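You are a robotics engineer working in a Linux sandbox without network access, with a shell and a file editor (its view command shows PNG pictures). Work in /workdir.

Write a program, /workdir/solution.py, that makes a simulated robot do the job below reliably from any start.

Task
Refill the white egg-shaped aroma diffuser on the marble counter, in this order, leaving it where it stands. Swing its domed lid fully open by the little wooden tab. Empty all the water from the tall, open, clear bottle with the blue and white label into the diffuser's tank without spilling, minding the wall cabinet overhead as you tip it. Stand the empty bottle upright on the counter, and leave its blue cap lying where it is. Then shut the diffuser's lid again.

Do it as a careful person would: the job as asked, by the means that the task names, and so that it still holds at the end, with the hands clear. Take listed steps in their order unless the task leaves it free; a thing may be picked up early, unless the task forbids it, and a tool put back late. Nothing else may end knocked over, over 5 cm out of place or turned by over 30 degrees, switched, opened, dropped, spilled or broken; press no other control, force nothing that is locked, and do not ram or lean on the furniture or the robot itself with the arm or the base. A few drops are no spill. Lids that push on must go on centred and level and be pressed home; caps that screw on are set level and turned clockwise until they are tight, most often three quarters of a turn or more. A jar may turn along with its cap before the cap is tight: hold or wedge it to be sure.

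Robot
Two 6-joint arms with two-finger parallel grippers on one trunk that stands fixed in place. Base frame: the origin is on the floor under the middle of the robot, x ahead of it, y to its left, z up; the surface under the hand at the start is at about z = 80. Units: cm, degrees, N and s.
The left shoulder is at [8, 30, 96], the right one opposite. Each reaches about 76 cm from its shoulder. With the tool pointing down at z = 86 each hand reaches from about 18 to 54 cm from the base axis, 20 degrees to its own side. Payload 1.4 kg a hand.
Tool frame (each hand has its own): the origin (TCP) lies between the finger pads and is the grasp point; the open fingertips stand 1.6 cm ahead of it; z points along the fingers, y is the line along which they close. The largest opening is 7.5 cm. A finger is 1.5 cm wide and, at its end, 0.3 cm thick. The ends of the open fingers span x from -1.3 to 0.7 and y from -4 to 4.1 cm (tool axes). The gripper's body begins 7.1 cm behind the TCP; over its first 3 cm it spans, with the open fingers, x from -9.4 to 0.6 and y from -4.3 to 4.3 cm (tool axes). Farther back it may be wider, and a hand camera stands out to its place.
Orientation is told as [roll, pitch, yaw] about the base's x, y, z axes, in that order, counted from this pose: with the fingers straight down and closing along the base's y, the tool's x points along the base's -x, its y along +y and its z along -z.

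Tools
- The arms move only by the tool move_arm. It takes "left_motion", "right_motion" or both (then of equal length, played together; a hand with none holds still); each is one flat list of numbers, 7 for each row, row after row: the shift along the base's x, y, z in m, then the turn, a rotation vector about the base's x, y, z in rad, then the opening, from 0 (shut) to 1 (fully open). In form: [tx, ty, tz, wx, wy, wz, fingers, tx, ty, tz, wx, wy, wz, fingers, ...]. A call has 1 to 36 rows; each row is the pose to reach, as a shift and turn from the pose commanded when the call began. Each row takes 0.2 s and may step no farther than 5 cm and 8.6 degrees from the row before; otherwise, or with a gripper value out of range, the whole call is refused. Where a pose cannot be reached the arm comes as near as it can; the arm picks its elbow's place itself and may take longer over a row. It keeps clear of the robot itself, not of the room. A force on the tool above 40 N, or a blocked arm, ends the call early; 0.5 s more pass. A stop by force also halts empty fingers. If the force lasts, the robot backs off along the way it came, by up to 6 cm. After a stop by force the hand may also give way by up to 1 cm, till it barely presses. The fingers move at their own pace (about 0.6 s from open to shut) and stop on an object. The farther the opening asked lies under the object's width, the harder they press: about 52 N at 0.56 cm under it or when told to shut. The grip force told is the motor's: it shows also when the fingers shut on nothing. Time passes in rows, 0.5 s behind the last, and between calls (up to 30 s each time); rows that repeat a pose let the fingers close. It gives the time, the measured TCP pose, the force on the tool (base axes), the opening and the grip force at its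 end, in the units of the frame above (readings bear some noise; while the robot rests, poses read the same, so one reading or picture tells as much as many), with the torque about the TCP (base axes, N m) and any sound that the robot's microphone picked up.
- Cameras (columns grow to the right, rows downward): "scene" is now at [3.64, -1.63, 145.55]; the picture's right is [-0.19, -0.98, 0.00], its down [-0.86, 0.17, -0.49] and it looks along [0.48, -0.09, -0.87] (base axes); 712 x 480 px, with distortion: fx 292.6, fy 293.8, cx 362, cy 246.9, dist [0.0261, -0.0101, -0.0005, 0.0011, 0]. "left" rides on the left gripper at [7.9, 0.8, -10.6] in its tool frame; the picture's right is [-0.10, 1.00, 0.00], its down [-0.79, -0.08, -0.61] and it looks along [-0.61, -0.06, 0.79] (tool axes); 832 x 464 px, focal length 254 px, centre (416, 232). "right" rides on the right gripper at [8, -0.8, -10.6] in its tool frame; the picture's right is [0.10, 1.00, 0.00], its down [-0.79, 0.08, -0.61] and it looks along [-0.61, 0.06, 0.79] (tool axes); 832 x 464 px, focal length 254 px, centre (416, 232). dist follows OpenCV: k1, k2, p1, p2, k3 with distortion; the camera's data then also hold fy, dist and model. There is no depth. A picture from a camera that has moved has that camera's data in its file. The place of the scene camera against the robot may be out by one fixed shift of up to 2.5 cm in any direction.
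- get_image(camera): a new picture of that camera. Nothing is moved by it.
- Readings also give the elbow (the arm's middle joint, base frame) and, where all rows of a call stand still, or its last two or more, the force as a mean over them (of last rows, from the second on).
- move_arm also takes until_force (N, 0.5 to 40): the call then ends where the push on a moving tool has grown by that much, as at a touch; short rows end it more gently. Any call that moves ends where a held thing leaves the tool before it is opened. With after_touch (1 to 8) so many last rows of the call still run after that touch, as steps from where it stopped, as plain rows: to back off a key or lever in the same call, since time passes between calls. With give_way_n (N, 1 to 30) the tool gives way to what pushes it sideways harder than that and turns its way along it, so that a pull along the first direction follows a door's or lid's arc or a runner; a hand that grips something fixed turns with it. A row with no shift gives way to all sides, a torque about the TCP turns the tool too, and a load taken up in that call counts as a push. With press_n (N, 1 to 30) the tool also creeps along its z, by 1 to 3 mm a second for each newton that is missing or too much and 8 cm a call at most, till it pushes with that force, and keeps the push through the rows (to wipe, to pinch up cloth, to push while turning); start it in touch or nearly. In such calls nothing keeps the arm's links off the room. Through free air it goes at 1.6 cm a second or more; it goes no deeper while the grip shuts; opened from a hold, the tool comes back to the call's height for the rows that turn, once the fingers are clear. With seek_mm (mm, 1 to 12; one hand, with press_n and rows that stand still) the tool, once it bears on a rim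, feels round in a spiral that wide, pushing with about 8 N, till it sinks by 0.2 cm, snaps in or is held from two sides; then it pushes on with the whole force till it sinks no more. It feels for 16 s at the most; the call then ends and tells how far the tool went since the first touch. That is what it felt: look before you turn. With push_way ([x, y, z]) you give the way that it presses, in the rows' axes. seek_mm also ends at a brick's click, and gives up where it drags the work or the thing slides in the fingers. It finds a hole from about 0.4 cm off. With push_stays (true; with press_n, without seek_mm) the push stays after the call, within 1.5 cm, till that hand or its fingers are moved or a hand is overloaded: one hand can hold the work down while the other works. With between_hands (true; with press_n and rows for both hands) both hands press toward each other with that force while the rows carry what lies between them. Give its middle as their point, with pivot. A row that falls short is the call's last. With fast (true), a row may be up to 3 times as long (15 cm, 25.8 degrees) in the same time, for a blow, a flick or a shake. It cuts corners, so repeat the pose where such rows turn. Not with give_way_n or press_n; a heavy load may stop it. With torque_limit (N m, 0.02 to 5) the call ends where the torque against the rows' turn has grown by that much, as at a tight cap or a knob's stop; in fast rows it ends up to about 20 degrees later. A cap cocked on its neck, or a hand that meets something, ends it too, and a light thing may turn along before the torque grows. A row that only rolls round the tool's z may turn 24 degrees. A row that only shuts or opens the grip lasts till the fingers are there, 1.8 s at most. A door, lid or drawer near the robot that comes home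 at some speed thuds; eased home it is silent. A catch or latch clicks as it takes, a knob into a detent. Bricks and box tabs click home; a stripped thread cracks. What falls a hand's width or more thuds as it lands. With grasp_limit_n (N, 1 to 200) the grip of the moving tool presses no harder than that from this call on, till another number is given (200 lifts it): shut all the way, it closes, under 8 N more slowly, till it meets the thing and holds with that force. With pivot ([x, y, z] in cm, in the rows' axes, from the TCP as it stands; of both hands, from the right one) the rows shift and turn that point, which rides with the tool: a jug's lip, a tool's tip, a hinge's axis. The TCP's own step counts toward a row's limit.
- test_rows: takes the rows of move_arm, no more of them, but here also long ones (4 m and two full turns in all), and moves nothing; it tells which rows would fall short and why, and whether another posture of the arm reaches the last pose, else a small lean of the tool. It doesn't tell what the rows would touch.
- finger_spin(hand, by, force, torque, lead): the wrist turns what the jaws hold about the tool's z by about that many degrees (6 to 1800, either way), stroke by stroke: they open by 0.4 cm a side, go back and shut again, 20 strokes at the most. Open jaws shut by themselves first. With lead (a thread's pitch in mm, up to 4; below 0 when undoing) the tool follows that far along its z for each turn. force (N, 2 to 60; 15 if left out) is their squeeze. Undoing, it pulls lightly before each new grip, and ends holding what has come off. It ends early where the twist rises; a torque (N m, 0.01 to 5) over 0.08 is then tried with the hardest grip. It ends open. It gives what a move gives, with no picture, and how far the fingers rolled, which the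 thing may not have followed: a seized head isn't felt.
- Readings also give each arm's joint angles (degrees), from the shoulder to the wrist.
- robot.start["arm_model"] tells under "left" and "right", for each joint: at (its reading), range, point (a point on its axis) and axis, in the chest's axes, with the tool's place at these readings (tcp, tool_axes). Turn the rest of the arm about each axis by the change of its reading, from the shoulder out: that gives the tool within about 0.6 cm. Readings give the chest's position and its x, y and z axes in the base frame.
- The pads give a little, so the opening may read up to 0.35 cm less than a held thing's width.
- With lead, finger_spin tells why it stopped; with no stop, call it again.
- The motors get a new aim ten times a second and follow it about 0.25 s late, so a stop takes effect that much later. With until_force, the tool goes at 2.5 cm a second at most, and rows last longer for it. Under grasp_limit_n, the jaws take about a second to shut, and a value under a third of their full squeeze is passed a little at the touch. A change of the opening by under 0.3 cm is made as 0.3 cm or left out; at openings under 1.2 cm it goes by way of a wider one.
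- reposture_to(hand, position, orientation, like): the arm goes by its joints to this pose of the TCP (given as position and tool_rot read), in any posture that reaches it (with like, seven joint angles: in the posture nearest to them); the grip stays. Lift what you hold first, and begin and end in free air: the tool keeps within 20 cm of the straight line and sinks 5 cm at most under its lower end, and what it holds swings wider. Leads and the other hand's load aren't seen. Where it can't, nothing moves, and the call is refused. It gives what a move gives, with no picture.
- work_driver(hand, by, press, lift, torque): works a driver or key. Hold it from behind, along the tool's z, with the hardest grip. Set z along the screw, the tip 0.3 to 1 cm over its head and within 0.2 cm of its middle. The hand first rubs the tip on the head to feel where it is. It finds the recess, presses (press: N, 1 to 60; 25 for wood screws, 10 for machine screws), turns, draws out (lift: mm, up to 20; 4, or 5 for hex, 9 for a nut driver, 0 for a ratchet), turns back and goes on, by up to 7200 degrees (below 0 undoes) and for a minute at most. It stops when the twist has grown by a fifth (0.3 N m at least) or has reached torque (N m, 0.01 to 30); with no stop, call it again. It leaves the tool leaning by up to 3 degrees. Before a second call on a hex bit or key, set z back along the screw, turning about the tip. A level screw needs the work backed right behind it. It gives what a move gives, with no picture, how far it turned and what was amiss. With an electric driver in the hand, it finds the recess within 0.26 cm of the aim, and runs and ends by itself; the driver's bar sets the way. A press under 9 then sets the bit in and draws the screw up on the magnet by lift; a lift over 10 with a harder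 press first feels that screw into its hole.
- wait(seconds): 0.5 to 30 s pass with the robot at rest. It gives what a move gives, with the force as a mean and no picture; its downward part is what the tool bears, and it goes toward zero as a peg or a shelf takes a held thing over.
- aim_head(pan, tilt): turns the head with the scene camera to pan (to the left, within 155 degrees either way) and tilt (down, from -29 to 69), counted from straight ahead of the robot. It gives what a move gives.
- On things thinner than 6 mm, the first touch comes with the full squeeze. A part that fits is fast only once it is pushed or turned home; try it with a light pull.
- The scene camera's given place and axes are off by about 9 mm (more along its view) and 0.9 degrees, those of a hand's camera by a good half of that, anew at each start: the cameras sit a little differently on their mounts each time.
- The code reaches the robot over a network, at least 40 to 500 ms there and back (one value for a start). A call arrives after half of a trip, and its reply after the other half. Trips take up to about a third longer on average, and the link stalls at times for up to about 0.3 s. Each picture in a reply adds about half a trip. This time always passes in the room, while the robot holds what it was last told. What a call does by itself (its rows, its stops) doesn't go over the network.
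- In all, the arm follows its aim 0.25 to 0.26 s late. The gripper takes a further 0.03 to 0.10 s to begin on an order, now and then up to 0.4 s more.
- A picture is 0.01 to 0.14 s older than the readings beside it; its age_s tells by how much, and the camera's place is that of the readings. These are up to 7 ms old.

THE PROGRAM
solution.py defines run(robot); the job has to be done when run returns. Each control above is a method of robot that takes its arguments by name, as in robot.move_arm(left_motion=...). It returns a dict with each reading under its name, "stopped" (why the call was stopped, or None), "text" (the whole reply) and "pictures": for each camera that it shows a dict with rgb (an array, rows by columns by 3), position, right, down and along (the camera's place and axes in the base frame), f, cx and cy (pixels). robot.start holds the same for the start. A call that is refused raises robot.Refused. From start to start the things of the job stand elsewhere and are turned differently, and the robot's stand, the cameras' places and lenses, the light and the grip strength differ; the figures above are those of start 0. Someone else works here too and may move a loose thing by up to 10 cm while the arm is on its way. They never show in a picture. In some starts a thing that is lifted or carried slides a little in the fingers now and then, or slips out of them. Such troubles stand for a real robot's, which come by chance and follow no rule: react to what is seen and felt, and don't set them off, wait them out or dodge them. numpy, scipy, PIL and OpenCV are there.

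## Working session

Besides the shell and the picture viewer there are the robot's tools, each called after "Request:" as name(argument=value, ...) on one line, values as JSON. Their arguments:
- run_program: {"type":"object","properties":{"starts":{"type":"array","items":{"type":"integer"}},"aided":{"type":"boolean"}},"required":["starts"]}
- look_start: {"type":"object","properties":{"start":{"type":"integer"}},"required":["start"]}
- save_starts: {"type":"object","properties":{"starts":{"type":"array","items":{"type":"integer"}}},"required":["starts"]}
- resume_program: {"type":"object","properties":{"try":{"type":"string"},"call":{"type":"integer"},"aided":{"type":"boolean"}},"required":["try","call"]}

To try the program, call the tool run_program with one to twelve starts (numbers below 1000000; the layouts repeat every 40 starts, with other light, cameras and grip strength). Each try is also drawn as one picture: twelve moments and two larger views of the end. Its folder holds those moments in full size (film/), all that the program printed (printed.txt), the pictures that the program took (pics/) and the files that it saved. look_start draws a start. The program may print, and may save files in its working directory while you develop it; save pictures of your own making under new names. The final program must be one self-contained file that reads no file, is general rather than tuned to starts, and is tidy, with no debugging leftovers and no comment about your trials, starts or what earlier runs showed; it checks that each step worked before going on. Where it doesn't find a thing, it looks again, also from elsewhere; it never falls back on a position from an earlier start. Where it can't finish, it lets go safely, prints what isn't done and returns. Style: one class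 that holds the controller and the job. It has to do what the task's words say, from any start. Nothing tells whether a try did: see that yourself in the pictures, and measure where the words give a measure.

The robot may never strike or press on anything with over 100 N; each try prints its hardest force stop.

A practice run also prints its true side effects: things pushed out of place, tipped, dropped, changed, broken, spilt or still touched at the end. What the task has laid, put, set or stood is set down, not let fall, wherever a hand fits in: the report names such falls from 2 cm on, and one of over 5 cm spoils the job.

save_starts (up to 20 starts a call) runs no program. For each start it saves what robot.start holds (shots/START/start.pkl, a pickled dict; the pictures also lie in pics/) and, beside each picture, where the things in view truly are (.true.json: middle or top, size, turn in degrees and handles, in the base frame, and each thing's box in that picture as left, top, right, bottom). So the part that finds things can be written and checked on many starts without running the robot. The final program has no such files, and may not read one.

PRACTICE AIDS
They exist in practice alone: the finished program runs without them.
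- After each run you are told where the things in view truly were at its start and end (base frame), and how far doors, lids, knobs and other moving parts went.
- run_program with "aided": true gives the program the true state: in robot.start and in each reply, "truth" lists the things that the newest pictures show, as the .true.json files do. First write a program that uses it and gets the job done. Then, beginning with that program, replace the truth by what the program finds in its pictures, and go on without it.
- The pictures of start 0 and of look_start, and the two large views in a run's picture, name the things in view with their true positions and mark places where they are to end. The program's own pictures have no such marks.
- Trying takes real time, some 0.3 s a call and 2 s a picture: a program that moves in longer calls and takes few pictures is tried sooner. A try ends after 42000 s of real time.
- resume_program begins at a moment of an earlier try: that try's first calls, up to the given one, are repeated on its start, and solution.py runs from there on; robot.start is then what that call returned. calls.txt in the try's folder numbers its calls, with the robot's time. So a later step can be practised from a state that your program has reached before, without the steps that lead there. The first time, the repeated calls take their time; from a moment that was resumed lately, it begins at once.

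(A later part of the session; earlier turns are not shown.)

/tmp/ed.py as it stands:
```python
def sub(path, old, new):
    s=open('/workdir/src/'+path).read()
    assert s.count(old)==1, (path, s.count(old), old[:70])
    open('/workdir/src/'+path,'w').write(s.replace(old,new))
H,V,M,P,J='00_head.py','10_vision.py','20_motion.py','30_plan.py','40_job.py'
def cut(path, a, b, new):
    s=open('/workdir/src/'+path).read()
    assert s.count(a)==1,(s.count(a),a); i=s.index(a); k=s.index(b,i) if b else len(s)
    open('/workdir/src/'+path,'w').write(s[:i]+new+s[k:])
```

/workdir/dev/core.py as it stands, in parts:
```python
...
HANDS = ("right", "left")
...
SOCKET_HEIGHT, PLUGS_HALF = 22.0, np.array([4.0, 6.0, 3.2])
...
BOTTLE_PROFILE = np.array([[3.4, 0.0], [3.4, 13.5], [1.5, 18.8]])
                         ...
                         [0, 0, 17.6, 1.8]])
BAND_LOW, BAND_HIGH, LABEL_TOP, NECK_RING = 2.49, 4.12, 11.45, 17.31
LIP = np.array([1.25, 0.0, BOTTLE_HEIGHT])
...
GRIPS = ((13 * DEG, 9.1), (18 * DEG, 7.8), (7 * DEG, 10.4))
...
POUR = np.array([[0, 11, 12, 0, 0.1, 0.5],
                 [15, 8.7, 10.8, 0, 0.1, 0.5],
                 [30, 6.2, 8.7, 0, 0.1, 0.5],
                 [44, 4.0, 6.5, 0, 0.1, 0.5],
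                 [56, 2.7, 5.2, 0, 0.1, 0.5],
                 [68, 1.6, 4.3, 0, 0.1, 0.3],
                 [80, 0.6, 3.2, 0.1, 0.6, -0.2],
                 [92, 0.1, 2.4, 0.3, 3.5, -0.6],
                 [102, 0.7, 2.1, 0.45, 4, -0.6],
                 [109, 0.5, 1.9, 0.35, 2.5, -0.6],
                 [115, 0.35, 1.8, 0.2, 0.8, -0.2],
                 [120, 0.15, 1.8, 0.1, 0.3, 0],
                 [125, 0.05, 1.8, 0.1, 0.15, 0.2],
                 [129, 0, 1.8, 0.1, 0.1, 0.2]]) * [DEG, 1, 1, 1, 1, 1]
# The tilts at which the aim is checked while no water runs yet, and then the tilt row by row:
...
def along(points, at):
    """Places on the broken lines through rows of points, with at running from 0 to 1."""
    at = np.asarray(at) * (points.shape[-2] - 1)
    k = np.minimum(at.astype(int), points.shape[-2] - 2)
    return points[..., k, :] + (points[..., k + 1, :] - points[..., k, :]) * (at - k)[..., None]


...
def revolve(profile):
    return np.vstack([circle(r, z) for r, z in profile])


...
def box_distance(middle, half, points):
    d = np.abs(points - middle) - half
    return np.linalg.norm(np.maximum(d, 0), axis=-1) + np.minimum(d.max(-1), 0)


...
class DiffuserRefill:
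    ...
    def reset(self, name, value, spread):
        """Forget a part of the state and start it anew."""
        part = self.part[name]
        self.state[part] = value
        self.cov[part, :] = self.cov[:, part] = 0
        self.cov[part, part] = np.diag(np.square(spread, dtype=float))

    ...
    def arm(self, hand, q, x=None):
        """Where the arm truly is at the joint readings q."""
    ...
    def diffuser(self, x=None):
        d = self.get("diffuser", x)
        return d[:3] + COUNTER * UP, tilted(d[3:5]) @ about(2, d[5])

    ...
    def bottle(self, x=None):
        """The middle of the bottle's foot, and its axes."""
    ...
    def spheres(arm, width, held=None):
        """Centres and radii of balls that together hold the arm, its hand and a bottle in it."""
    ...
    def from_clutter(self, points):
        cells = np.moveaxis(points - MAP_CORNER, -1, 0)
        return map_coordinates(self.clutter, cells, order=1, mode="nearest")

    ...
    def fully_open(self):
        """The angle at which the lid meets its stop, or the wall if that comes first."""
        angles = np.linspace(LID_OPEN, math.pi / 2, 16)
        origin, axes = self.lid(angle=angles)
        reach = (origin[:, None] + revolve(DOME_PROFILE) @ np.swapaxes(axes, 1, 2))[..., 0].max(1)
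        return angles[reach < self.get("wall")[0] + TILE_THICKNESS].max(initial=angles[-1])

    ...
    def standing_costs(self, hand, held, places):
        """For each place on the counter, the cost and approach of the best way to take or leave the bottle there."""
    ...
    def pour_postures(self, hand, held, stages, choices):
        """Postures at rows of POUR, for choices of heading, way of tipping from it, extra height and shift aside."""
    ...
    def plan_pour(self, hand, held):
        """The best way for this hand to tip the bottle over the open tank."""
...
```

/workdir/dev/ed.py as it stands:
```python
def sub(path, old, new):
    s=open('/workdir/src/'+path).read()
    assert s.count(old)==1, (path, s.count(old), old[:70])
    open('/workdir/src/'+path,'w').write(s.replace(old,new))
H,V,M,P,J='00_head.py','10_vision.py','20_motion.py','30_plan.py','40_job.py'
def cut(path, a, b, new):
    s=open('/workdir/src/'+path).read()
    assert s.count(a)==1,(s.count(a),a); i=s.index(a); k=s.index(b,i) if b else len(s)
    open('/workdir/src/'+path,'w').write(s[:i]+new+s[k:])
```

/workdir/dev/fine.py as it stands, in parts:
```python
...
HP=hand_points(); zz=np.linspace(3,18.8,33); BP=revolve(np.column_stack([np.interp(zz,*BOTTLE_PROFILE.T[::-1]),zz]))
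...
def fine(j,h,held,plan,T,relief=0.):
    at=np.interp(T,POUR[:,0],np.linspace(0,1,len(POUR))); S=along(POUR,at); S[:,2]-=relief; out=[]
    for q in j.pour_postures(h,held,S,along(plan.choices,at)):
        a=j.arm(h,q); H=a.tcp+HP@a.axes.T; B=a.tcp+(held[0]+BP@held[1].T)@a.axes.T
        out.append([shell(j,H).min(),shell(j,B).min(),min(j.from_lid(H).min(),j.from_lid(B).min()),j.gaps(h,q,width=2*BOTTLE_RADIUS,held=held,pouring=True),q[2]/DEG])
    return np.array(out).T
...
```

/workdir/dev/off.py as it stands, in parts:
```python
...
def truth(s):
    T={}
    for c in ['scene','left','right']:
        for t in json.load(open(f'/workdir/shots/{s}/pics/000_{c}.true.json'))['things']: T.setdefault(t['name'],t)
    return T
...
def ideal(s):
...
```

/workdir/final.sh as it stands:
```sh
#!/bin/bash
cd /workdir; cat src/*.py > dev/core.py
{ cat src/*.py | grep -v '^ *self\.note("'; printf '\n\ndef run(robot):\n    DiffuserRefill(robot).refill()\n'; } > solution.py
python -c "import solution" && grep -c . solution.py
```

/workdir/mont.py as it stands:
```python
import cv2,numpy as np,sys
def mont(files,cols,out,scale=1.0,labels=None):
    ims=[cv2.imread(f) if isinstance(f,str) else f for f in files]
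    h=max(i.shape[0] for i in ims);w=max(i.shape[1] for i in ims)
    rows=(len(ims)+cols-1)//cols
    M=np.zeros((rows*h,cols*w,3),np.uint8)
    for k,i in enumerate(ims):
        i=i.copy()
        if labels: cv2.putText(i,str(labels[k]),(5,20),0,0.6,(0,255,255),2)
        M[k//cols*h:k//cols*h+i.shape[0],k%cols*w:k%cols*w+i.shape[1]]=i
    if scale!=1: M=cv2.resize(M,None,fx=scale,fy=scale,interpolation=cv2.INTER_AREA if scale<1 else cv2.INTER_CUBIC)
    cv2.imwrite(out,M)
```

```bash
cd /workdir && sed -n 330,605p src/10_vision.py
```

```text
    def fit(self, view, things):
        """Fit the outlines of some things to a picture. Returns the new state, and how much of them was found."""
        if view.camera == "scene":
            names = ["head"]
        else:
            names = self.arm_parts(view.camera) + [view.camera + " mount"]
            things = tuple(things) + ("fingers",)
        if self.holder not in (None, view.camera):
            names += self.arm_parts(self.holder)
        entries = self.entries(names + [name for name in ("diffuser", "bottle", "wall") if name in things] + ["lid"])
        x, information = self.rough_fit(view, things, entries), np.linalg.inv(self.cov)
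        for reach in (6, 6, 5, 4, 3, 2.5, 2.5):
            model = self.outlines(view, things, x)
            pixels, normals = self.normals(view, model, x)
            shift, found = self.find_edges(view, model, pixels, normals, reach)
            slope = self.slopes(lambda y: (self.drawn(view, model, y) * normals).sum(1), entries, x)
            trust = found / np.where(model.kind == ANY_EDGE, 2.2, 1.2) ** 2
            step = np.zeros(len(x))
            for _ in range(4):
                weight = trust / (1 + ((shift - slope @ step) * 3.5 / reach) ** 2)
                total = information + slope.T @ (slope * weight[:, None])
                step = np.linalg.solve(total, slope.T @ (weight * shift) - information @ (x - self.state))
            x = x + step
        good = found & (np.abs(shift - slope @ step) < 1.3)
        due = self.in_picture(view, pixels) & ((model.kind != ANY_EDGE) | good)
        groups = {"diffuser": np.isin(model.frame, ("diffuser", "lid", "tab")), "bottle": model.frame == "bottle"}
        return SimpleNamespace(state=x, cov=np.linalg.inv(total),
                               found={name: int((good & mine).sum()) for name, mine in groups.items()},
                               due={name: int((due & mine).sum()) for name, mine in groups.items()})

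    @staticmethod
    def shows(fit, name):
        return fit.found[name] >= max(20, 0.55 * fit.due[name])

    def hides(self, view, name):
        """Whether too little of a thing could show in a picture to tell if it is there."""
        model = self.outlines(view, (name,))
        telling = (model.kind != ANY_EDGE) & (model.frame != "tab")
        return (telling & self.in_picture(view, self.drawn(view, model, self.state))).sum() < 20

    def track(self, view, name):
        """Whether a picture shows a thing about where it is expected; if so, the filter learns from the picture."""
        things, kept = THINGS + ("wall",), (self.state.copy(), self.cov.copy())
        fit, held = self.fit(view, things), name == "bottle" and self.holder
        if fit.found[name] < 0.85 * fit.due[name] and not self.hides(view, name):
            self.loosen(name, SLIP if held else NUDGE[name])
            for slide in SLIDES if held and not self.shows(fit, name) else (0,):
                self.get(name)[:3] = self.get(name, kept[0])[:3] - slide * self.grip_axes[:, 2]
                nudged = self.fit(view, things)
                if nudged.found[name] > 1.12 * fit.found[name] + 5:
                    fit = nudged
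        self.note("track", view, name, fit)
        self.state, self.cov = (fit.state, fit.cov) if self.shows(fit, name) else kept
        return self.shows(fit, name)

    def age_rest(self, hand):
        """What the arm's model leaves unexplained holds only near the posture where it was seen."""
        keep = math.exp(-np.sum(((self.joints[hand] - self.pictured_at[hand]) / (40 * DEG)) ** 2)) * 0.95
        part = self.part[hand + " rest"]
        self.state[part] *= keep
        self.cov[part, :] *= keep
        self.cov[:, part] *= keep
        self.loosen(hand + " rest", self.spread[part] * math.sqrt(1 - keep ** 2))
        self.pictured_at[hand] = self.joints[hand].copy()

    # ------------------------------------------------------------------ searching the counter

    def search_counter(self, view, score):
        """The place on the counter that scores best; score gets a function that reads rings round each place."""
        pose = self.camera_pose(view)
        places = np.stack(np.meshgrid(np.arange(20, 82, 0.6), np.arange(-48, 30, 0.6)), -1).reshape(-1, 2)
        facing = np.arctan2(*(pose[0][:2] - places).T[::-1])

        def ring(channel, radius, height, span=65, count=9):
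            a = facing[:, None] + np.radians(np.linspace(-span, span, count))
            points = np.stack([places[:, :1] + radius * np.cos(a), places[:, 1:] + radius * np.sin(a),
                               np.full(a.shape, COUNTER + height)], -1)
            return self.sample(channel, self.project(view, pose, points))

        return places[np.argmax(score(ring))]

    def search_diffuser(self, view):
        """Look for a wooden band under a plain white body."""
        def score(ring):
            wood = ring(view.warmth, 6.0, 2.4, 80, 11)
            white = [ring(view.warmth, r, z) for r, z in ((5.5, 5.5), (5.2, 8.3), (4.8, 10.2))]
            light = np.hstack([ring(view.light, r, z) for r, z in ((5.5, 5.5), (5.2, 8.3), (4.8, 10.2))])
            inner = np.clip(wood - ring(view.warmth, 5.4, 5.8, 60, 11), 0, 0.7).mean(1)
            outer = np.clip(wood - ring(view.warmth, 7.6, 0, 80, 11), 0, 0.7).mean(1)
            neutral = np.median(view.warmth[view.light > np.median(view.light)])
            plain = np.clip(np.abs(np.hstack(white) - neutral), 0, 0.5).mean(1)
            dark = np.clip(np.median(view.light) - light, 0, 0.5).mean(1)
            return np.minimum(inner, outer) + 0.5 * (inner + outer) - plain - dark
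        return self.search_counter(view, score)

    def search_bottle(self, view):
        """Look for a blue band, a blue line and a blue ring over one another."""
        valley = cv2.GaussianBlur(view.warmth, (0, 0), 3.0) - view.warmth

        def score(ring):
            band = ring(view.warmth, BOTTLE_RADIUS, (BAND_LOW + BAND_HIGH) / 2)
            above, below = ring(view.warmth, BOTTLE_RADIUS, 6.5), ring(view.warmth, BOTTLE_RADIUS + 1, 0)
            stripe = np.clip(np.minimum(above, below) - band, 0, 0.5).mean(1)
            line = np.clip(ring(valley, BOTTLE_RADIUS, LABEL_TOP, 165, 12), -0.1, 0.15).mean(1)
            neck = np.clip(ring(valley, NECK_RADIUS, NECK_RING, 165, 12), -0.1, 0.3).mean(1)
            return stripe + line + 1.5 * neck
        return self.search_counter(view, score)

    def tab_evidence(self, views, origins, axes):
        """For some frames of the lid, how much the pictures speak for or against a wooden patch at the tab."""
        world = origins[:, None] + (TAB_MIDDLE + [[0.3, 0, 0], [0.3, 0.6, 0], [0.3, -0.6, 0]]) @ np.swapaxes(axes, 1, 2)
        total = 0
        for view in views:
            pose = self.camera_pose(view)
            pixels = self.project(view, pose, world)
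            size = view.picture["f"] * 2.0 / np.maximum((world[:, 0] - pose[0]) @ pose[1][:, 2], 1)
            around = self.sample(view.warmth, pixels[:, :1] + size[:, None, None] * circle(1, 0, 12)[:, :2])
            strength = np.clip(self.sample(view.warmth, pixels).mean(1) - np.sort(around, 1)[:, -3:].mean(1), 0, 0.7)
            ray = world[:, :1] + np.arange(1, 12, 1.0)[:, None] * unit(pose[0] - world[:, :1])
            clear = np.minimum(profile_distance(DOME_PROFILE, (ray - origins[:, None]) @ axes),
                               profile_distance(BODY_PROFILE, ray - self.diffuser()[0])).min(1)
            shown = np.clip(0.7 + 1.5 * clear, 0, 1) * self.in_picture(view, pixels[:, 0])
            behind_hand = self.sample(view.grey, pixels[:, 0]) < 70
            total += shown * np.maximum(strength - 0.15, -0.15 * ~behind_hand)
        return total

    def dome_doubt(self, views, origins, axes):
        """For some frames of the lid, how much colour the pictures show where its white dome should be."""
        world = origins[:, None] + np.vstack([circle(3.8, 11.5, 8), circle(2, 13, 4)]) @ np.swapaxes(axes, 1, 2)
        total = 0
        for view in views:
            pose = self.camera_pose(view)
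            dome, body = (self.project(view, pose, points) for points in (world, self.diffuser()[0] + circle(3, 8)))
            colour = sum(np.abs(self.sample(channel, dome) - np.median(self.sample(channel, body)))
                         for channel in (view.warmth, view.green))
            total += 6 * np.clip(colour - 0.09, 0, 0.12).mean(1)
        return total

    def lid_follows(self, angle, way):
        """Take the lid to be at an angle, unless new pictures show its tab well short of that."""
        angles = np.radians(np.arange(-2, 110, 2))
        evidence = self.tab_evidence([self.view(camera) for camera in CAMERAS], *self.lid(angle=angles))
        behind = way * (angle - angles) > 14 * DEG
        self.note("behind", angle, angles, evidence)
        follows = evidence[behind].max(initial=0) < max(0.15, 2 * evidence[~behind].max())
        self.reset("lid", angle if follows else angles[np.argmax(evidence)], [3 * DEG])
        return follows

    def search_lid(self, views):
        """Turn the diffuser, and swing its lid if that was touched, to put the tab where the pictures have it."""
        yaw = self.get("diffuser")[5]
        angles = np.radians(np.arange(-2, 110, 1.5)) if self.lid_touched else [0.0]
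        turns, angles = grid(np.radians(np.arange(-180, 180, 3)), angles).reshape(-1, 2).T
        upright = tilted(self.get("diffuser")[3:5]) @ about(2, yaw + turns)
        swung = upright @ about(1, -angles)
        origins = self.diffuser()[0] + upright @ HINGE - swung @ HINGE
        evidence = self.tab_evidence(views, origins, swung)
        doubt = self.dome_doubt(views, origins, swung) + 0.4 * self.lid_touched * np.minimum(np.abs(turns), 1)
        best = np.argmax(evidence - doubt)
        self.note("lid search", np.column_stack([yaw + turns, angles]), evidence, best)
        self.get("diffuser")[5] += turns[best]
        self.loosen("diffuser", [0, 0, 0, 0, 0, min(abs(turns[best]), 0.15)])
        if self.lid_touched:
            self.reset("lid", angles[best], [3 * DEG])
        return evidence[best] > 0.1

    def search_walls(self, view):
        """Find how far ahead the green tiles stand, and the side wall near which they end."""
        pose, xs, ys = self.camera_pose(view), np.arange(55, 105, 0.4), np.arange(-75, -30, 0.5)

        def green(x, y, heights):
            return self.sample(view.green, self.project(view, pose, grid(x, y, COUNTER + np.array(heights))))

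        across = np.arange(-30, 30, 2.0)
        below, above, lowest = np.moveaxis(green(xs, across, [TILE_HEIGHT - 1, TILE_HEIGHT + 1, 1.5]), -1, 0)
        best = np.argmax(np.median(below - above, 1) + np.median(lowest - green(xs - 1.5, across, [0])[..., 0], 1))
        self.reset("wall", xs[best], [1.5])
        tiled = green([xs[best]], ys, [11, 12, 13])[0].mean(1) > np.median(0.8 * below[best] + 0.2 * above[best])
        self.side_wall = ys[np.argmax(np.r_[tiled[:-2] & tiled[1:-1] & tiled[2:], True])] - 3

    def search_socket(self, view):
        """Where along the wall the white socket plate is set in the warm paint."""
        ys = np.arange(-40, 45, 0.5)
        points = grid(self.get("wall"), ys, COUNTER + SOCKET_HEIGHT + np.array([2.5, 3.5]))[0]
        white = self.sample(view.light - 2 * view.warmth, self.project(view, self.camera_pose(view), points)).mean(1)
        runs = np.convolve(white, np.ones(24), "valid")
        return ys[np.argmax(runs[24:-24] - np.maximum(runs[:-48], runs[48:])) + 36]

    def search_fingers(self, view):
        """Learn how a hand's camera sits on its mount from where it shows the dark, open fingers."""
        hand, model = view.camera, self.outlines(view, ("fingers",))
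        normals, shifts = self.normals(view, model, self.state)[1], grid(*[np.linspace(-2, 2, 29)] * 3).reshape(-1, 3)
        world = self.placed(self.frames(view), model) - shifts[:, None] @ self.tool(hand)[1].T
        pixels = self.project(view, self.camera_pose(view), world)
        contrast = self.sample(view.light, pixels + 2.5 * normals) - self.sample(view.light, pixels - 2.5 * normals)
        best = np.argmax(np.clip(contrast, 0, 0.5).sum(1) - 0.5 * (shifts ** 2).sum(1))
        self.get(hand + " mount")[:3] += shifts[best]
        fit = self.fit(view, ())
        self.state, self.cov = fit.state, fit.cov

    def search(self, view, name):
        """Search a picture for the diffuser or the bottle, and believe the find only if the outlines fit."""
        kept = self.state.copy(), self.cov.copy()
        if name == "bottle":
            self.reset("bottle", [*self.search_bottle(view), 0, 0, 0], BOTTLE_SPREAD)
        else:
            self.reset("diffuser", [*self.search_diffuser(view), 0, 0, 0, self.get("diffuser")[5]], DIFFUSER_SPREAD)
            self.search_lid([view])
        fit = self.fit(view, (name,))
        self.note("search", view, name, fit)
        self.state, self.cov = (fit.state, fit.cov) if self.shows(fit, name) else kept
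        return self.shows(fit, name)

    # ------------------------------------------------------------------ mapping what else stands about

    def covered(self, view, pose):
        """The pixels that the arms, the diffuser and the bottle fill."""
        frames = self.frames(view)
        parts = (("diffuser", FOOT_PROFILE), ("diffuser", BODY_PROFILE), ("lid", DOME_PROFILE + [0.8, 0.3]),
                 ("bottle", BOTTLE_PROFILE))
        hulls = [revolve(profile + [0.5, 0]) @ frames[name][1].T + frames[name][0] for name, profile in parts]
        corners = unit(grid(*[[-1, -0.4, 0.4, 1]] * 3).reshape(-1, 3))
        for hand in HANDS:
            centres, radii = self.spheres(self.arm(hand, self.joints[hand]), self.width[hand])
            hulls += [centre + corners * (radius + 0.8) for centre, radius in zip(centres, radii)]
        mask = np.zeros(view.grey.shape, np.uint8)
        for hull in hulls:
            if ((hull - pose[0]) @ pose[1][:, 2]).min() > 2:
                cv2.fillConvexPoly(mask, cv2.convexHull(self.project(view, pose, hull).astype(np.int32)), 1)
        return mask > 0

    def from_cords(self, socket, cells):
        """The distance from where the diffuser's cord and the one beside it may hang: under their taut lines."""
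        origin, axes = self.diffuser()
        cord = np.linspace(socket + [-3, -3, -3], origin + axes @ CORD_LOOP, 40) - origin
        for _ in range(300):
            cord[1:-1] = (cord[:-2] + cord[2:]) / 2
            cord[:, :2] *= np.maximum(FOOT_PROFILE[1, 0] / np.linalg.norm(cord[:, :2], axis=1, keepdims=True), 1)
        under = np.zeros(MAP_SIZE, bool)
        for point in np.vstack([origin + cord, socket + np.linspace([-3, 3, -3], [-10, 2, -16], 15)]):
            under |= (np.linalg.norm(cells[:, :, :1, :2] - point[:2], axis=-1) < 0.75) & (cells[..., 2] < point[2])
        return distance_transform_edt(~under)

    def map_clutter(self, views):
        """Carve away the space in which any picture shows bare marble or wall; what is left stands on the counter."""
        cells, wall = grid(*map(np.arange, MAP_SIZE)) + MAP_CORNER, self.get("wall")[0]
        x, y = cells[..., 0, 0], cells[..., 0, 1]
        counter = (x > wall - COUNTER_DEPTH + 2) & (x < wall - 4) & (y > self.side_wall + 2)
        free, strange = cells[..., 2] > COUNTER + TALLEST, np.zeros_like(counter)
        for view in views:
            pose = self.camera_pose(view)
            pixels = self.project(view, pose, cells)
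            shown = self.in_picture(view, pixels) & ((cells - pose[0]) @ pose[1][:, 2] > 2)
            u, v = np.moveaxis(np.rint(pixels).astype(int) * shown[..., None], -1, 0)
            shown &= ~self.covered(view, pose)[v, u]
            marble = counter & shown[..., 0]
            light, warmth, green = (cv2.medianBlur(channel, 5) - np.median(channel[v[marble, 0], u[marble, 0]])
                                    for channel in (view.light, view.warmth, view.green))
            tiles = (np.abs(green - 0.13) < 0.09) & (np.abs(warmth + 0.13) < 0.09) & (light > -0.6)
            odd = (light < -1.0) | ~tiles & ((warmth + 1.7 * green > 0.04) | (warmth < -0.12))
            size = 2 * round(150 / np.linalg.norm(pose[0] - self.diffuser()[0])) + 1
            odd = cv2.morphologyEx(odd.astype(np.uint8), cv2.MORPH_OPEN, np.ones((size, size)))
            odd = cv2.morphologyEx(odd, cv2.MORPH_CLOSE, np.ones((2 * size + 1, 2 * size + 1)))
            self.note("mask", view, odd)
            free |= shown & (cv2.dilate(odd, np.ones((3, 3)))[v, u] == 0)
            strange |= marble & (odd[v[..., 0], u[..., 0]] > 0)
        for origin, radius in ((self.diffuser()[0], 9), (self.bottle()[0], 5)):
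            strange &= np.hypot(x - origin[0], y - origin[1]) > radius
        heights = np.logical_and.accumulate(~free, axis=2).sum(2) * strange
        # Tall things may end in thin or white tops that the pictures don't set off.
        heights = np.where(heights > 11, np.minimum(heights + 7, TALLEST), heights)
        self.note("map", heights)
        socket = np.array([wall, self.search_socket(views[0]), COUNTER + SOCKET_HEIGHT])
        solid = (cells[..., 2] < COUNTER + heights[..., None]) | (box_distance(socket, PLUGS_HALF, cells) < 0)
        self.clutter = np.minimum(distance_transform_edt(~solid) - 0.5, self.from_cords(socket, cells))
```

```bash
cd /workdir/dev && export OMP_NUM_THREADS=1 && python - <<'E'
from ed import *
sub(H,"= 2.49, 4.12, 11.45, 17.31","= 2.45, 4.23, 11.45, 17.31")
sub(H,"""                 [68, 1.6, 4.3, 0, 0.1, 0.3],
                 [80, 0.6, 3.2, 0.1, 0.6, -0.2],
                 [92, 0.1, 2.4, 0.3, 3.5, -0.6],
                 [102, 0.7, 2.1, 0.45, 4, -0.6],
                 [109, 0.5, 1.9, 0.35, 2.5, -0.6],
                 [115, 0.35, 1.8, 0.2, 0.8, -0.2],
                 [120, 0.15, 1.8, 0.1, 0.3, 0],
                 [125, 0.05, 1.8, 0.1, 0.15, 0.2],
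""","""                 [68, 1.6, 4.3, 0, 0.1, 0.3],
                 [80, 0.6, 3.35, 0.1, 0.6, -0.2],
                 [92, 0.15, 2.55, 0.25, 3.5, -0.6],
                 [102, 0.55, 2.2, 0.35, 4, -0.6],
                 [109, 0.35, 2.0, 0.3, 2.5, -0.6],
                 [115, 0.2, 1.9, 0.2, 0.8, -0.2],
                 [120, 0.1, 1.8, 0.1, 0.3, 0],
                 [125, 0, 1.8, 0.1, 0.15, 0.2],
""")
E
cd .. && ./final.sh && python dev/lint.py; cd dev; (python k1.py $(seq 0 2 39) > /tmp/a.txt 2>&1 & python k1.py $(seq 1 2 39) > /tmp/b.txt 2>&1; wait; cat /tmp/a.txt /tmp/b.txt | sort -n)
```

```text
1407
unused names {'_'}
unused defs {'__init__', 'run'}
undefined {'trouble'}
attrs never read set()
self attrs undefined set()
long [] classes 1
0 r 0.5, r 2.9, p 0.5, moved 8, r 0.6 | 156s+17s clut -0.5/46 stand cnt 0.1/46 stand OK 
1 r-1 7.4, r 6.0, p 3.5, moved 4, r 0.9 | 159s+20s BOT -0.2/34 open_/close clut -0.5/49 pour cnt 0.1/46 stand OK 
2 r 0.7, r 3.5, p 0.7, moved 0, r 0.6 | 161s+19s BOT 0.1/34 open_/close cnt 0.1/46 stand OK 
3 r 0.5, r 3.2, p 0.4, moved 0, l 0.9 | 172s+17s cnt 0.1/46 stand OK 
4 r 1.4, r 4.0, p 1.1, moved 0, r 1.0 | 161s+16s cnt 0.1/46 stand OK 
5 r 2.0, r 4.0, p 1.7, moved 8, r 1.0 | 155s+20s clut -0.3/46 pour cnt 0.1/46 stand OK 
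6 l 1.2, r 3.9, p 1.6, moved 4, r 0.7 | 157s+23s cnt 0.1/46 stand OK 
7 r 1.3, r 4.9, p 2.6, moved 9, r 1.2 | 160s+19s cnt 0.1/46 stand OK 
8 r 1.1, r 3.1, p 0.5, moved 8, r 2.5 | 163s+19s cnt 0.1/46 stand OK 
9 r 0.8, r 3.1, p 0.4, moved 0, l 2.3 | 168s+18s cnt 0.1/46 stand OK 
10 r 1.4, r 5.4, p 2.4, moved 0, r 1.2 | 166s+16s cnt 0.1/46 stand OK 
11 r+1 2.5, r 6.9, p 3.9, moved 0, r 0.8 | 167s+21s clut 0.1/48 pour cnt 0.1/46 stand OK 
12 r 2.4, r 5.7, p 2.9, moved 3, r 0.5 | 155s+21s clut -0.4/46 pour cnt 0.1/46 stand OK 
13 r 1.4, r 3.6, p 1.0, moved 3, r-1 2.2 | 170s+20s cnt 0.1/46 stand OK 
14 r 0.6, r 3.4, p 0.4, moved 0, r 2.2 | 170s+16s cnt 0.1/46 stand OK 
15 r 1.2, r 11.0, p 1.0, moved 4, r 1.2 | 168s+18s cnt 0.1/46 stand OK 
16 r 1.5, r 5.1, p 2.1, moved 0, r 1.0 | 158s+19s clut -0.0/46 pour cnt 0.1/46 stand OK 
17 r 0.9, r 3.4, p 1.0, moved 12, r 0.7 | 157s+18s cnt 0.1/46 stand OK 
18 r 1.3, r 8.1, p 1.8, moved 7, l 1.4 | 163s+16s cnt 0.1/46 stand OK 
19 l+1 2.0, r 5.3, p 2.5, moved 0, r 0.5 | 164s+25s cnt 0.1/46 stand OK 
20 r 1.0, r 3.1, p 0.8, moved 9, l 1.3 | 159s+16s cnt 0.1/46 stand OK 
21 r 0.9, r 3.2, p 0.8, moved 9, l 1.3 | 158s+18s cnt 0.1/46 stand OK 
22 r 1.0, r 3.7, p 0.6, moved 0, r 2.0 | 165s+16s cnt 0.1/46 stand OK 
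23 r 0.7, r 3.1, p 0.7, moved 12, r 0.7 | 155s+18s cnt 0.1/46 stand OK 
24 r 2.0, r 5.3, p 2.4, moved 7, r 0.8 | 156s+21s clut -1.4/46 pour cnt 0.1/46 stand OK 
25 r-1 2.1, r 5.4, p 2.6, moved 9, r 0.7 | 161s+23s clut -0.1/47 pour cnt 0.1/46 stand OK 
26 r 0.5, r 2.8, p 0.4, moved 0, r 1.7 | 155s+17s cnt 0.1/46 stand OK 
27 r+1 2.5, r 6.0, p 2.9, moved 0, r 0.5 | 172s+22s cnt 0.1/46 stand OK 
28 l 1.6, r 5.7, p 2.8, moved 0, r 0.9 | 163s+20s cnt 0.1/46 stand OK 
29 r 1.6, r 4.6, p 2.1, moved 0, r 1.1 | 158s+22s clut -0.3/46 pour cnt 0.1/46 stand OK 
30 r 0.5, r 3.7, p 0.6, moved 9, r 0.6 | 160s+17s cnt 0.1/46 stand OK 
31 r 0.9, r 3.2, p 0.5, moved 3, l 1.8 | 175s+21s cnt 0.1/46 stand OK 
32 r 0.7, l 4.4, p 1.9, moved 0, r 1.9 | 158s+20s cnt 0.1/46 stand OK 
33 l+1 3.0, r 8.4, p 5.5, moved 0, r 0.7 | 165s+24s clut 0.0/48 pour cnt 0.1/46 stand OK 
34 r 1.3, r 2.9, p 0.6, moved 0, r 1.8 | 159s+17s cnt 0.1/46 stand OK 
35 r 1.1, r 3.6, p 0.8, moved 0, r 2.4 | 162s+20s cnt 0.1/46 stand OK 
36 r 1.0, r 3.9, p 0.8, moved 0, r 1.2 | 161s+16s cnt 0.1/46 stand OK 
37 r 0.8, r 3.1, p 0.5, moved 0, l 2.1 | 167s+22s cnt 0.1/46 stand OK 
38 r 2.1, r 4.5, p 1.8, moved 4, r 0.6 | 165s+22s cnt 0.1/46 stand OK 
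39 r 0.8, r 3.2, p 0.9, moved 9, r 0.6 | 165s+18s clut -0.2/46 stand cnt 0.1/46 stand OK 
```

```bash
cd /workdir/dev && export OMP_NUM_THREADS=1 && sed -n 20,60p off.py && cat > k5.py <<'E'
from off import *
for s in map(int,sys.argv[1:]):
    j,T=ideal(s); j.reset('lid',j.fully_open(),[1]); best=(1e9,)
    for h in HANDS:
        for g,held in enumerate(map(j.held_by,GRIPS)):
            c=j.standing_costs(h,held,j.bottle()[0][None,:2])[0][0]
            if c+1<best[0]:
                p=j.plan_pour(h,held); best=min(best,(c+p.cost,h,g,held,p))
    c,h,g,held,p=best
    tl=np.radians(np.arange(0,70,4)); at=np.interp(tl,POUR[:,0],np.linspace(0,1,len(POUR)))
    Q=j.pour_postures(h,held,along(POUR,at),along(p.choices,at)); C,r=j.spheres(j.arm(h,Q),6.8,held)
    G=j.from_clutter(C)-r
    print(s,h,g,p.cost,G.min(1).round(1),G.argmin(1),C[0,46],j.diffuser()[0],j.bottle()[0]); print(np.degrees(p.choices[:,:2]).T.round(0),p.choices[:,2:].T.round(1))
E
python k5.py 24 1
```

```text
    from scipy.ndimage import distance_transform_edt as edt
    j,st=job(s); T=truth(s); D=T['aroma diffuser']; B=T['distilled water bottle']
    m=np.array(T['distilled water bottle cap']['centre'][:2])-[33,-20]
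    j.reset('diffuser',[*D['centre'][:2],0,0,0,(D['yaw']-90)*DEG],[1]*6); j.reset('bottle',[*B['centre'][:2],0,0,0],[1]*5); j.reset('wall',80+m[0],[1]); j.side_wall=-54+m[1]
    P=grid(*[np.arange(n) for n in MAP_SIZE])+MAP_CORNER-[m[0],m[1],80]; occ=np.zeros(MAP_SIZE,bool)
    for x,y,r,h in ((50,-46.5,3.6,21.5),(70,-33.5,2.8,22.5),(66,-45.5,4.6,17),(33,-20,2,2),(58.5,41.5,11,10)): occ|=(np.hypot(P[...,0]-x,P[...,1]-y)<=r)&(P[...,2]<=h)
    occ|=(np.abs(P[...,0]-47)<=15)&(np.abs(P[...,1]-6.5)<=6)&(P[...,2]<=1); occ|=(np.abs(P[...,0]-47)<=14)&(np.abs(P[...,1]-6.5)<=2.5)&(P[...,2]<=8)
    occ|=box_distance([80,6.5,22],PLUGS_HALF,P)<0
    j.clutter=np.minimum(edt(~occ)-0.4,j.from_cords(np.array([80+m[0],6.5+m[1],102]),P+[m[0],m[1],80]))
    for h in HANDS: j.joints[h]=REST.copy()
    return j,T
24 right 1 2.4078518696409636 [2.2 2.4 2.5 2.5 2.6 2.6 2.8 2.9 2.8 2.7 2.6 2.6 2.5 2.4 2.3 2.2 2.2 2.2] [21 19 17 17 17 17 17 17 46 46 46 46 46 46 46 46 46 46] [ 60.21 -22.81  86.6 ] [ 64.4 -11.3  80. ] [ 42.6 -17.9  80. ]
[[40. 40. 40. 40. 40. 40. 40. 50. 60. 70. 70. 60. 60. 60.]
 [30. 30. 30. 30. 30. 30. 40. 50. 50. 40. 40. 40. 40. 40.]] [[ 0.   0.   0.   1.   2.2  2.2  1.   0.   0.   0.   1.   2.2  4.   6. ]
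 [ 0.   0.   0.   0.   0.   0.   0.8  0.   0.   0.   0.   0.8  0.  -0.8]]
1 right 1 3.451685259115827 [2.1 2.5 2.8 3.1 2.9 2.6 2.3 2.  1.8 1.7 1.7 1.8 1.8 1.9 2.  1.8 1.6 1.2] [46 47 47 46 46 46 46 46 46 46 46 46 46 46 46 46 49 49] [58.39 -9.28 86.6 ] [ 68.6 -16.1  80. ] [ 47.4 -13.7  80. ]
[[ 10.  10.  10.  10.  10.  10.   8.   0.  -8. -12. -18. -18. -12. -10.]
 [-40. -40. -40. -40. -42. -48. -50. -50. -50. -50. -50. -50. -50. -50.]] [[ 0.   1.   2.3  3.7  3.7  2.3  1.   0.2  0.2  1.   2.3  4.   5.7  6. ]
 [ 0.8  0.9  1.5  1.6  1.5  0.9  0.7  0.1  0.   0.   0.  -0.1 -0.7 -0.8]]
```

```bash
cd /workdir/dev && export OMP_NUM_THREADS=1 && (python fine.py $(seq 0 2 39) > /tmp/a.txt 2>&1 & python fine.py $(seq 1 2 39) > /tmp/b.txt 2>&1; wait; cat /tmp/a.txt /tmp/b.txt | sort -n)
```

```text
 0 r g0 0.5 side -40 extra [0.  0.  0.1 0.4] hand  2.3@110 bot  0.6@ 80 lid  2.1@120 ball  1.8@107 elb 61.2@129
 1 r g1 3.5 side -50 extra [0.2 0.2 1.  4. ] hand  0.9@ 92 bot  0.9@ 92 lid -0.3@ 92 ball -0.4@ 92 elb 45.3@ 86
 2 r g0 0.7 side -40 extra [0.1 0.2 0.4 1.7] hand  2.5@102 bot  0.7@ 80 lid  1.9@129 ball  1.5@115 elb 91.4@102
 3 r g0 0.4 side -30 extra [0. 0. 0. 0.] hand  2.7@129 bot  0.6@ 80 lid  2.3@129 ball  2.3@129 elb 79.3@129
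 4 r g0 1.1 side -49 extra [0.1 0.3 0.6 1.9] hand  1.7@102 bot  0.7@ 80 lid  1.9@129 ball  1.1@107 elb 38.3@ 92
 5 r g0 1.7 side  50 extra [0.  0.2 0.6 2.6] hand  1.5@102 bot  0.7@ 80 lid  1.1@ 92 ball -0.3@102 elb 38.4@129
 6 r g0 1.6 side -30 extra [0.1 0.1 0.5 2.3] hand  3.4@102 bot  0.8@ 92 lid  0.9@120 ball  0.2@120 elb 43.2@129
 7 r g0 2.6 side  69 extra [0.4 0.4 0.5 1.7] hand  0.8@102 bot  1.0@ 80 lid  1.3@ 92 ball -0.0@ 92 elb 44.2@ 92
 8 r g0 0.5 side -40 extra [0.  0.1 0.2 0.6] hand  2.4@110 bot  0.7@ 80 lid  2.2@129 ball  1.9@102 elb 50.8@129
 9 r g0 0.4 side  30 extra [0. 0. 0. 0.] hand  3.0@120 bot  0.6@ 80 lid  2.3@129 ball  2.4@129 elb 58.2@120
10 r g0 2.4 side  60 extra [0.2 0.  0.2 2.3] hand  0.4@115 bot  0.9@ 92 lid  1.2@129 ball -0.1@107 elb 37.1@129
11 r g1 3.9 side -47 extra [0.3 0.3 1.1 4. ] hand  1.3@ 97 bot  1.1@ 92 lid -0.2@ 92 ball -0.4@102 elb 42.2@129
12 r g1 2.9 side  20 extra [0.  0.  0.  2.2] hand  3.6@102 bot  0.7@ 92 lid  0.2@ 92 ball -0.1@102 elb 43.1@110
13 r g0 1.0 side -50 extra [0.1 0.2 0.4 0.8] hand  1.7@102 bot  0.7@ 80 lid  2.0@129 ball  1.1@102 elb 42.0@ 92
14 r g0 0.4 side -30 extra [0. 0. 0. 0.] hand  3.0@120 bot  0.6@ 80 lid  2.1@129 ball  2.3@129 elb 74.2@107
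15 r g1 1.0 side -40 extra [0.1 0.2 0.4 1.1] hand  1.9@ 92 bot  0.7@ 80 lid  2.0@129 ball  1.0@129 elb 41.1@129
16 r g0 2.1 side  57 extra [0.1 0.4 0.8 2.9] hand  1.2@102 bot  0.7@ 80 lid  0.3@ 92 ball  0.0@115 elb 31.8@ 92
17 r g0 1.0 side  41 extra [0.  0.2 0.6 2.3] hand  2.3@107 bot  0.7@ 80 lid  2.0@129 ball  0.7@102 elb 70.9@107
18 r g0 1.8 side  60 extra [0.4 0.5 0.7 1.5] hand  0.9@102 bot  1.0@ 80 lid  1.3@129 ball  0.4@102 elb 37.2@129
19 r g1 2.5 side  31 extra [0.5 0.2 0.5 2.3] hand  2.3@ 92 bot  1.2@ 92 lid  0.1@ 92 ball -0.4@ 92 elb 46.8@129
20 r g0 0.8 side  50 extra [0.1 0.2 0.4 0.8] hand  1.6@102 bot  0.7@ 80 lid  1.7@129 ball  1.1@102 elb 44.6@129
21 r g0 0.8 side -48 extra [0.1 0.3 0.5 1.3] hand  1.8@110 bot  0.7@ 80 lid  1.9@110 ball  1.3@102 elb 51.0@ 92
22 r g0 0.6 side -40 extra [0.  0.1 0.2 0.6] hand  2.4@107 bot  0.7@ 80 lid  2.3@129 ball  1.9@102 elb 44.9@107
23 r g0 0.7 side  41 extra [0.1 0.2 0.4 1.1] hand  2.2@115 bot  0.7@ 80 lid  1.7@129 ball  0.8@107 elb 81.5@102
24 r g1 2.4 side  50 extra [0.  0.  0.  2.2] hand  0.8@ 97 bot  0.7@ 92 lid  0.2@ 80 ball -1.4@ 86 elb 40.9@129
25 r g1 2.6 side  42 extra [0.1 0.5 1.3 3.9] hand  1.9@102 bot  0.7@ 80 lid  0.6@107 ball -0.4@107 elb 43.6@ 92
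26 r g0 0.4 side -30 extra [0. 0. 0. 0.] hand  3.0@120 bot  0.6@ 80 lid  2.4@129 ball  2.4@129 elb 96.3@129
27 r g1 2.9 side -21 extra [0.5 0.1 0.1 1.1] hand  3.5@110 bot  1.2@ 92 lid -0.2@102 ball -0.1@102 elb 44.6@129
28 r g0 2.8 side -50 extra [0.2 0.  0.2 2.3] hand  1.4@107 bot  0.9@ 92 lid  0.3@115 ball -0.3@107 elb 37.0@129
29 r g0 2.1 side  60 extra [0.4 0.4 0.5 1.7] hand  1.0@ 97 bot  1.0@ 80 lid  1.0@ 92 ball -0.3@107 elb 43.5@ 92
30 r g0 0.5 side  40 extra [0.  0.1 0.2 0.6] hand  2.4@110 bot  0.7@ 80 lid  1.4@129 ball  1.8@129 elb 102.8@102
31 r g0 0.5 side -30 extra [0. 0. 0. 0.] hand  2.7@129 bot  0.6@ 80 lid  2.1@129 ball  1.8@ 68 elb 46.7@ 97
32 l g0 1.9 side  60 extra [0.4 0.4 0.7 1.6] hand  0.8@102 bot  1.0@ 80 lid  3.6@129 ball  0.4@102 elb 34.7@129
33 r g1 5.5 side -32 extra [1.1 0.3 0.1 1. ] hand  2.3@110 bot  1.6@102 lid -0.1@102 ball -0.6@ 97 elb 31.3@129
34 r g0 0.6 side -40 extra [0.  0.1 0.3 1. ] hand  2.4@107 bot  0.7@ 80 lid  1.9@129 ball  1.4@ 68 elb 43.1@ 97
35 r g0 0.8 side -50 extra [0.1 0.3 0.5 1.3] hand  1.6@102 bot  0.7@ 80 lid  1.9@129 ball  1.1@102 elb 52.1@110
36 r g0 0.8 side  50 extra [0.1 0.2 0.5 1.2] hand  1.6@102 bot  0.7@ 80 lid  1.6@129 ball  1.1@102 elb 44.3@129
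37 r g0 0.5 side -40 extra [0.  0.1 0.2 0.6] hand  2.4@110 bot  0.7@ 80 lid  2.9@129 ball  1.9@102 elb 53.4@129
38 r g0 1.8 side -20 extra [0.1 0.2 0.5 2.6] hand  4.4@ 92 bot  0.9@ 92 lid  0.7@115 ball  0.7@120 elb 39.1@ 80
39 r g0 0.9 side  40 extra [0.1 0.2 0.4 1.7] hand  2.5@102 bot  0.7@ 80 lid  2.0@129 ball  1.2@110 elb 85.5@102
```

```bash
cd /workdir/dev && export OMP_NUM_THREADS=1 && python - <<'E'
from off import *
T=truth(24)
for n,t in T.items(): print(n,{k:v for k,v in t.items() if k in('centre','size','top')})
E
grep " plan " ../runs/029_start104/notes.txt | cut -c1-600; grep " plan " ../runs/023_start24/notes.txt | cut -c1-400
```

```text
aroma diffuser lid {'centre': [64.5, -11.4, 92.0]}
distilled water bottle {'centre': [42.6, -17.9, 89.4], 'size': [6.8, 6.8, 18.8]}
aroma diffuser {'centre': [64.4, -11.3, 85.5], 'size': [12.4, 12.4, 11.0]}
body lotion bottle {'centre': [45.0, -46.5, 88.7], 'size': [6.8, 4.8, 17.4]}
distilled water bottle cap {'centre': [28.0, -20.0, 80.8], 'size': [3.4, 3.4, 1.6]}
hair dryer {'centre': [53.5, 41.5, 83.4], 'size': [17.5, 19.6, 8.4]}
hair dryer switch {'centre': [55.7, 45.6, 85.1]}
straightener arm {'centre': [40.2, 6.5, 85.1]}
make-up brush {'centre': [61.0, -42.7, 88.4], 'size': [16.1, 2.2, 2.2]}
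pegs drawer {'centre': [42.0, -31.5, 63.9]}
hair straightener {'centre': [42.3, 6.5, 82.1], 'size': [3.2, 26.5, 3.4]}
heat mat {'centre': [42.0, 6.5, 80.2], 'size': [12.0, 30.0, 0.4]}
hair dryer cord {'centre': [63.2, 37.1, 82.2]}
hair spray can {'centre': [65.0, -33.5, 89.8], 'size': [4.8, 4.8, 19.7]}
brush pot {'centre': [61.0, -45.5, 84.8], 'size': [7.6, 7.6, 9.5]}
[12] plan right None 0 1.9 [[40.0, 8.0, 72.0], [40.0, 32.0, 48.0]]
[31] plan right None 0 2.1 [[32.0, 24.0, 60.0], [48.0, 32.0, 96.0]]
[98] plan right None 0 1.6 [[64.0, 16.0, 60.0], [64.0, 32.0, 36.0]]
[137] plan right 5.4 (array([7.4, 0. , 2.4]), [52.0, 7.0, 1.5])
[153] plan  2.5 [[50.0, 20.0, 0.0, 0.0], [68.3, 40.0, 0.0, 0.0], [70.0, 40.0, 0.0, 0.0], [70.0, 40.0, 0.2, 0.1], [61.7, 40.0, 2.3, 0.0]]
[184] plan right (2.0, 0.0) 0 0.8 [[32.0, 24.0, -12.0], [32.0, 24.0, -12.0]]
[12] plan right 1.4 [[32.0, 24.0, 72.0], [48.0, 32.0, 84.0]]
[73] plan right 6.2 (array([8.9, 0. , 2. ]), [52.0, 7.0, 1.5])
[90] plan  3.8 [[30.0, 40.0, 0.0, 0.8], [50.6, 59.4, 0.8, 0.8], [60.0, 50.0, 1.2, 0.8], [80.0, 30.0, 4.0, 0.0]]
[121] plan right 0.6 [[32.0, 48.0, -60.0], [32.0, 48.0, -60.0]]
```

```bash
cd /workdir/dev && export OMP_NUM_THREADS=1 && cat > k6.py <<'E'
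"true clearance of the planned pour from the can, pot, lotion, plugs"
from fine import *
zz=np.linspace(0,18.8,33); BP=revolve(np.column_stack([np.interp(zz,*BOTTLE_PROFILE.T[::-1]),zz]))
def true_gap(j,h,held,p,m):
    tl=np.radians(np.arange(0,130,2)); at=np.interp(tl,POUR[:,0],np.linspace(0,1,len(POUR))); o=[]
    for q in j.pour_postures(h,held,along(POUR,at),along(p.choices,at)):
        a=j.arm(h,q); P=np.vstack([a.tcp+HP@a.axes.T,a.tcp+(held[0]+BP@held[1].T)@a.axes.T])-[*m,80]
        o.append([np.hypot(np.maximum(np.hypot(P[:,0]-x,P[:,1]-y)-r,0),np.maximum(P[:,2]-z,0)).min() for x,y,r,z in ((70,-33.5,2.4,19.7),(66,-45.5,4.4,17),(50,-46.5,3.4,20))]+[box_distance([80,6.5,22],PLUGS_HALF,P).min(),(80.8-P[:,0]).min()])
    o=np.array(o); return ' '.join('%s %.1f@%d'%(n,g.min(),2*g.argmin()) for n,g in zip(('can','pot','lot','plug','wall'),o.T) if g.min()<2.5)
if __name__=='__main__':
  for s in map(int,sys.argv[1:]):
    j,T=ideal(s); j.reset('lid',j.fully_open(),[1]); best=(1e9,); m=np.array(T['distilled water bottle cap']['centre'][:2])-[33,-20]
    for h in HANDS:
        for g,held in enumerate(map(j.held_by,GRIPS)):
            c=j.standing_costs(h,held,j.bottle()[0][None,:2])[0][0]
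            if c+1<best[0]:
                p=j.plan_pour(h,held); best=min(best,(c+p.cost,h,g,held,p))
    c,h,g,held,p=best; F=fine(j,h,held,p,np.radians([68,80,86,92,97,102,107,110,115,120,129]))
    print('%2d %s g%d %.1f'%(s,h[0],g,p.cost),true_gap(j,h,held,p,m),'| to',np.degrees(p.choices[5:10,:2].sum(1)).round(),'side',np.degrees(p.choices[8,1]).round(),'extra',p.choices[7:10,2].round(1),F.min(1)[:3].round(1),flush=True)
E
(python k6.py $(seq 0 2 39) > /tmp/a.txt 2>&1 & python k6.py $(seq 1 2 39) > /tmp/b.txt 2>&1; wait; cat /tmp/a.txt /tmp/b.txt | sort -n)
```

```text
 0 r g0 0.5  | to [-31. -32. -34. -37. -40.] side -40.0 extra [0.  0.  0.1] [2.3 0.6 2.1]
 1 r g1 3.5  | to [-38. -42. -50. -58. -62.] side -50.0 extra [0.2 0.2 1. ] [ 0.9  0.9 -0.3]
 2 r g0 0.7  | to [-51. -53. -56. -60. -64.] side -40.0 extra [0.1 0.2 0.4] [2.5 0.7 1.9]
 3 r g0 0.4  | to [-50. -50. -50. -50. -50.] side -30.0 extra [0. 0. 0.] [2.7 0.6 2.3]
 4 r g0 1.1  | to [-27. -33. -40. -47. -53.] side -49.0 extra [0.1 0.3 0.6] [1.7 0.7 1.9]
 5 r g0 1.7 can 0.9@102 | to [72. 75. 81. 89. 95.] side 50.0 extra [0.  0.2 0.6] [1.5 0.7 1.1]
 6 r g0 1.6  | to [-51. -60. -69. -76. -78.] side -30.0 extra [0.1 0.1 0.5] [3.4 0.8 0.9]
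 7 r g0 2.6 can 1.2@110 | to [54. 56. 59. 61. 64.] side 69.0 extra [0.4 0.4 0.5] [0.8 1.  1.3]
 8 r g0 0.5  | to [-34. -37. -40. -43. -46.] side -40.0 extra [0.  0.1 0.2] [2.4 0.7 2.2]
 9 r g0 0.4  | to [80. 80. 81. 82. 84.] side 30.0 extra [0. 0. 0.] [3.  0.6 2.3]
10 r g0 2.4 can 2.0@86 | to [70. 72. 80. 88. 90.] side 60.0 extra [0.2 0.  0.2] [0.4 0.9 1.2]
11 r g1 3.9  | to [-61. -65. -77. -84. -82.] side -47.0 extra [0.3 0.3 1.1] [ 1.3  1.1 -0.2]
12 r g1 2.9 pot 0.0@100 lot 0.0@62 | to [ 80.  90.  90. 100. 100.] side 20.0 extra [0. 0. 0.] [3.6 0.7 0.2]
13 r g0 1.0  | to [-72. -74. -76. -77. -77.] side -50.0 extra [0.1 0.2 0.4] [1.7 0.7 2. ]
14 r g0 0.4  | to [-60. -61. -62. -64. -66.] side -30.0 extra [0. 0. 0.] [3.  0.6 2.1]
15 r g1 1.0  | to [-72. -74. -76. -78. -78.] side -40.0 extra [0.1 0.2 0.4] [1.9 0.7 2. ]
16 r g0 2.1 can 0.7@108 | to [54. 57. 60. 63. 67.] side 57.0 extra [0.1 0.4 0.8] [1.2 0.7 0.3]
17 r g0 1.0  | to [75. 80. 84. 86. 87.] side 41.0 extra [0.  0.2 0.6] [2.3 0.7 2. ]
18 r g0 1.8  | to [92. 94. 96. 98. 98.] side 60.0 extra [0.4 0.5 0.7] [0.9 1.  1.3]
19 r g1 2.5 can 1.7@74 | to [130. 130. 129. 127. 123.] side 31.0 extra [0.5 0.2 0.5] [2.3 1.2 0.1]
20 r g0 0.8  | to [100. 100. 100. 100.  99.] side 50.0 extra [0.1 0.2 0.4] [1.6 0.7 1.7]
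21 r g0 0.8  | to [-33. -35. -38. -42. -45.] side -48.0 extra [0.1 0.3 0.5] [1.8 0.7 1.9]
22 r g0 0.6  | to [-37. -42. -48. -53. -56.] side -40.0 extra [0.  0.1 0.2] [2.4 0.7 2.3]
23 r g0 0.7  | to [81. 82. 84. 87. 90.] side 41.0 extra [0.1 0.2 0.4] [2.2 0.7 1.7]
24 r g1 2.4 can 0.1@82 wall 1.8@102 | to [ 70.  80. 100. 110. 110.] side 50.0 extra [0. 0. 0.] [0.8 0.7 0.2]
25 r g1 2.6 can 1.2@112 | to [61. 63. 67. 69. 71.] side 42.0 extra [0.1 0.5 1.3] [1.9 0.7 0.6]
26 r g0 0.4  | to [-60. -60. -60. -60. -60.] side -30.0 extra [0. 0. 0.] [3.  0.6 2.4]
27 r g1 2.9  | to [-90. -90. -90. -90. -89.] side -21.0 extra [0.5 0.1 0.1] [ 3.5  1.2 -0.2]
28 r g0 2.8  | to [-52. -68. -78. -78. -72.] side -50.0 extra [0.2 0.  0.2] [1.4 0.9 0.3]
29 r g0 2.1 can 0.0@102 | to [63. 65. 68. 72. 75.] side 60.0 extra [0.4 0.4 0.5] [1. 1. 1.]
30 r g0 0.5  | to [84. 86. 89. 91. 94.] side 40.0 extra [0.  0.1 0.2] [2.4 0.7 1.4]
31 r g0 0.5  | to [-47. -52. -58. -63. -66.] side -30.0 extra [0. 0. 0.] [2.7 0.6 2.1]
32 l g0 1.9  | to [34. 36. 38. 39. 39.] side 60.0 extra [0.4 0.4 0.7] [0.8 1.  3.6]
33 r g1 5.5  | to [-80. -82. -85. -82. -80.] side -32.0 extra [1.1 0.3 0.1] [ 2.3  1.6 -0.1]
34 r g0 0.6  | to [-28. -33. -40. -47. -52.] side -40.0 extra [0.  0.1 0.3] [2.4 0.7 1.9]
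35 r g0 0.8  | to [-50. -51. -52. -54. -56.] side -50.0 extra [0.1 0.3 0.5] [1.6 0.7 1.9]
36 r g0 0.8 can 2.0@74 | to [81. 82. 84. 86. 88.] side 50.0 extra [0.1 0.2 0.5] [1.6 0.7 1.6]
37 r g0 0.5  | to [-51. -52. -54. -56. -58.] side -40.0 extra [0.  0.1 0.2] [2.4 0.7 2.9]
38 r g0 1.8  | to [-64. -70. -75. -79. -80.] side -20.0 extra [0.1 0.2 0.5] [4.4 0.9 0.7]
39 r g0 0.9 can 2.4@114 | to [77. 82. 88. 93. 97.] side 40.0 extra [0.1 0.2 0.4] [2.5 0.7 2. ]
```

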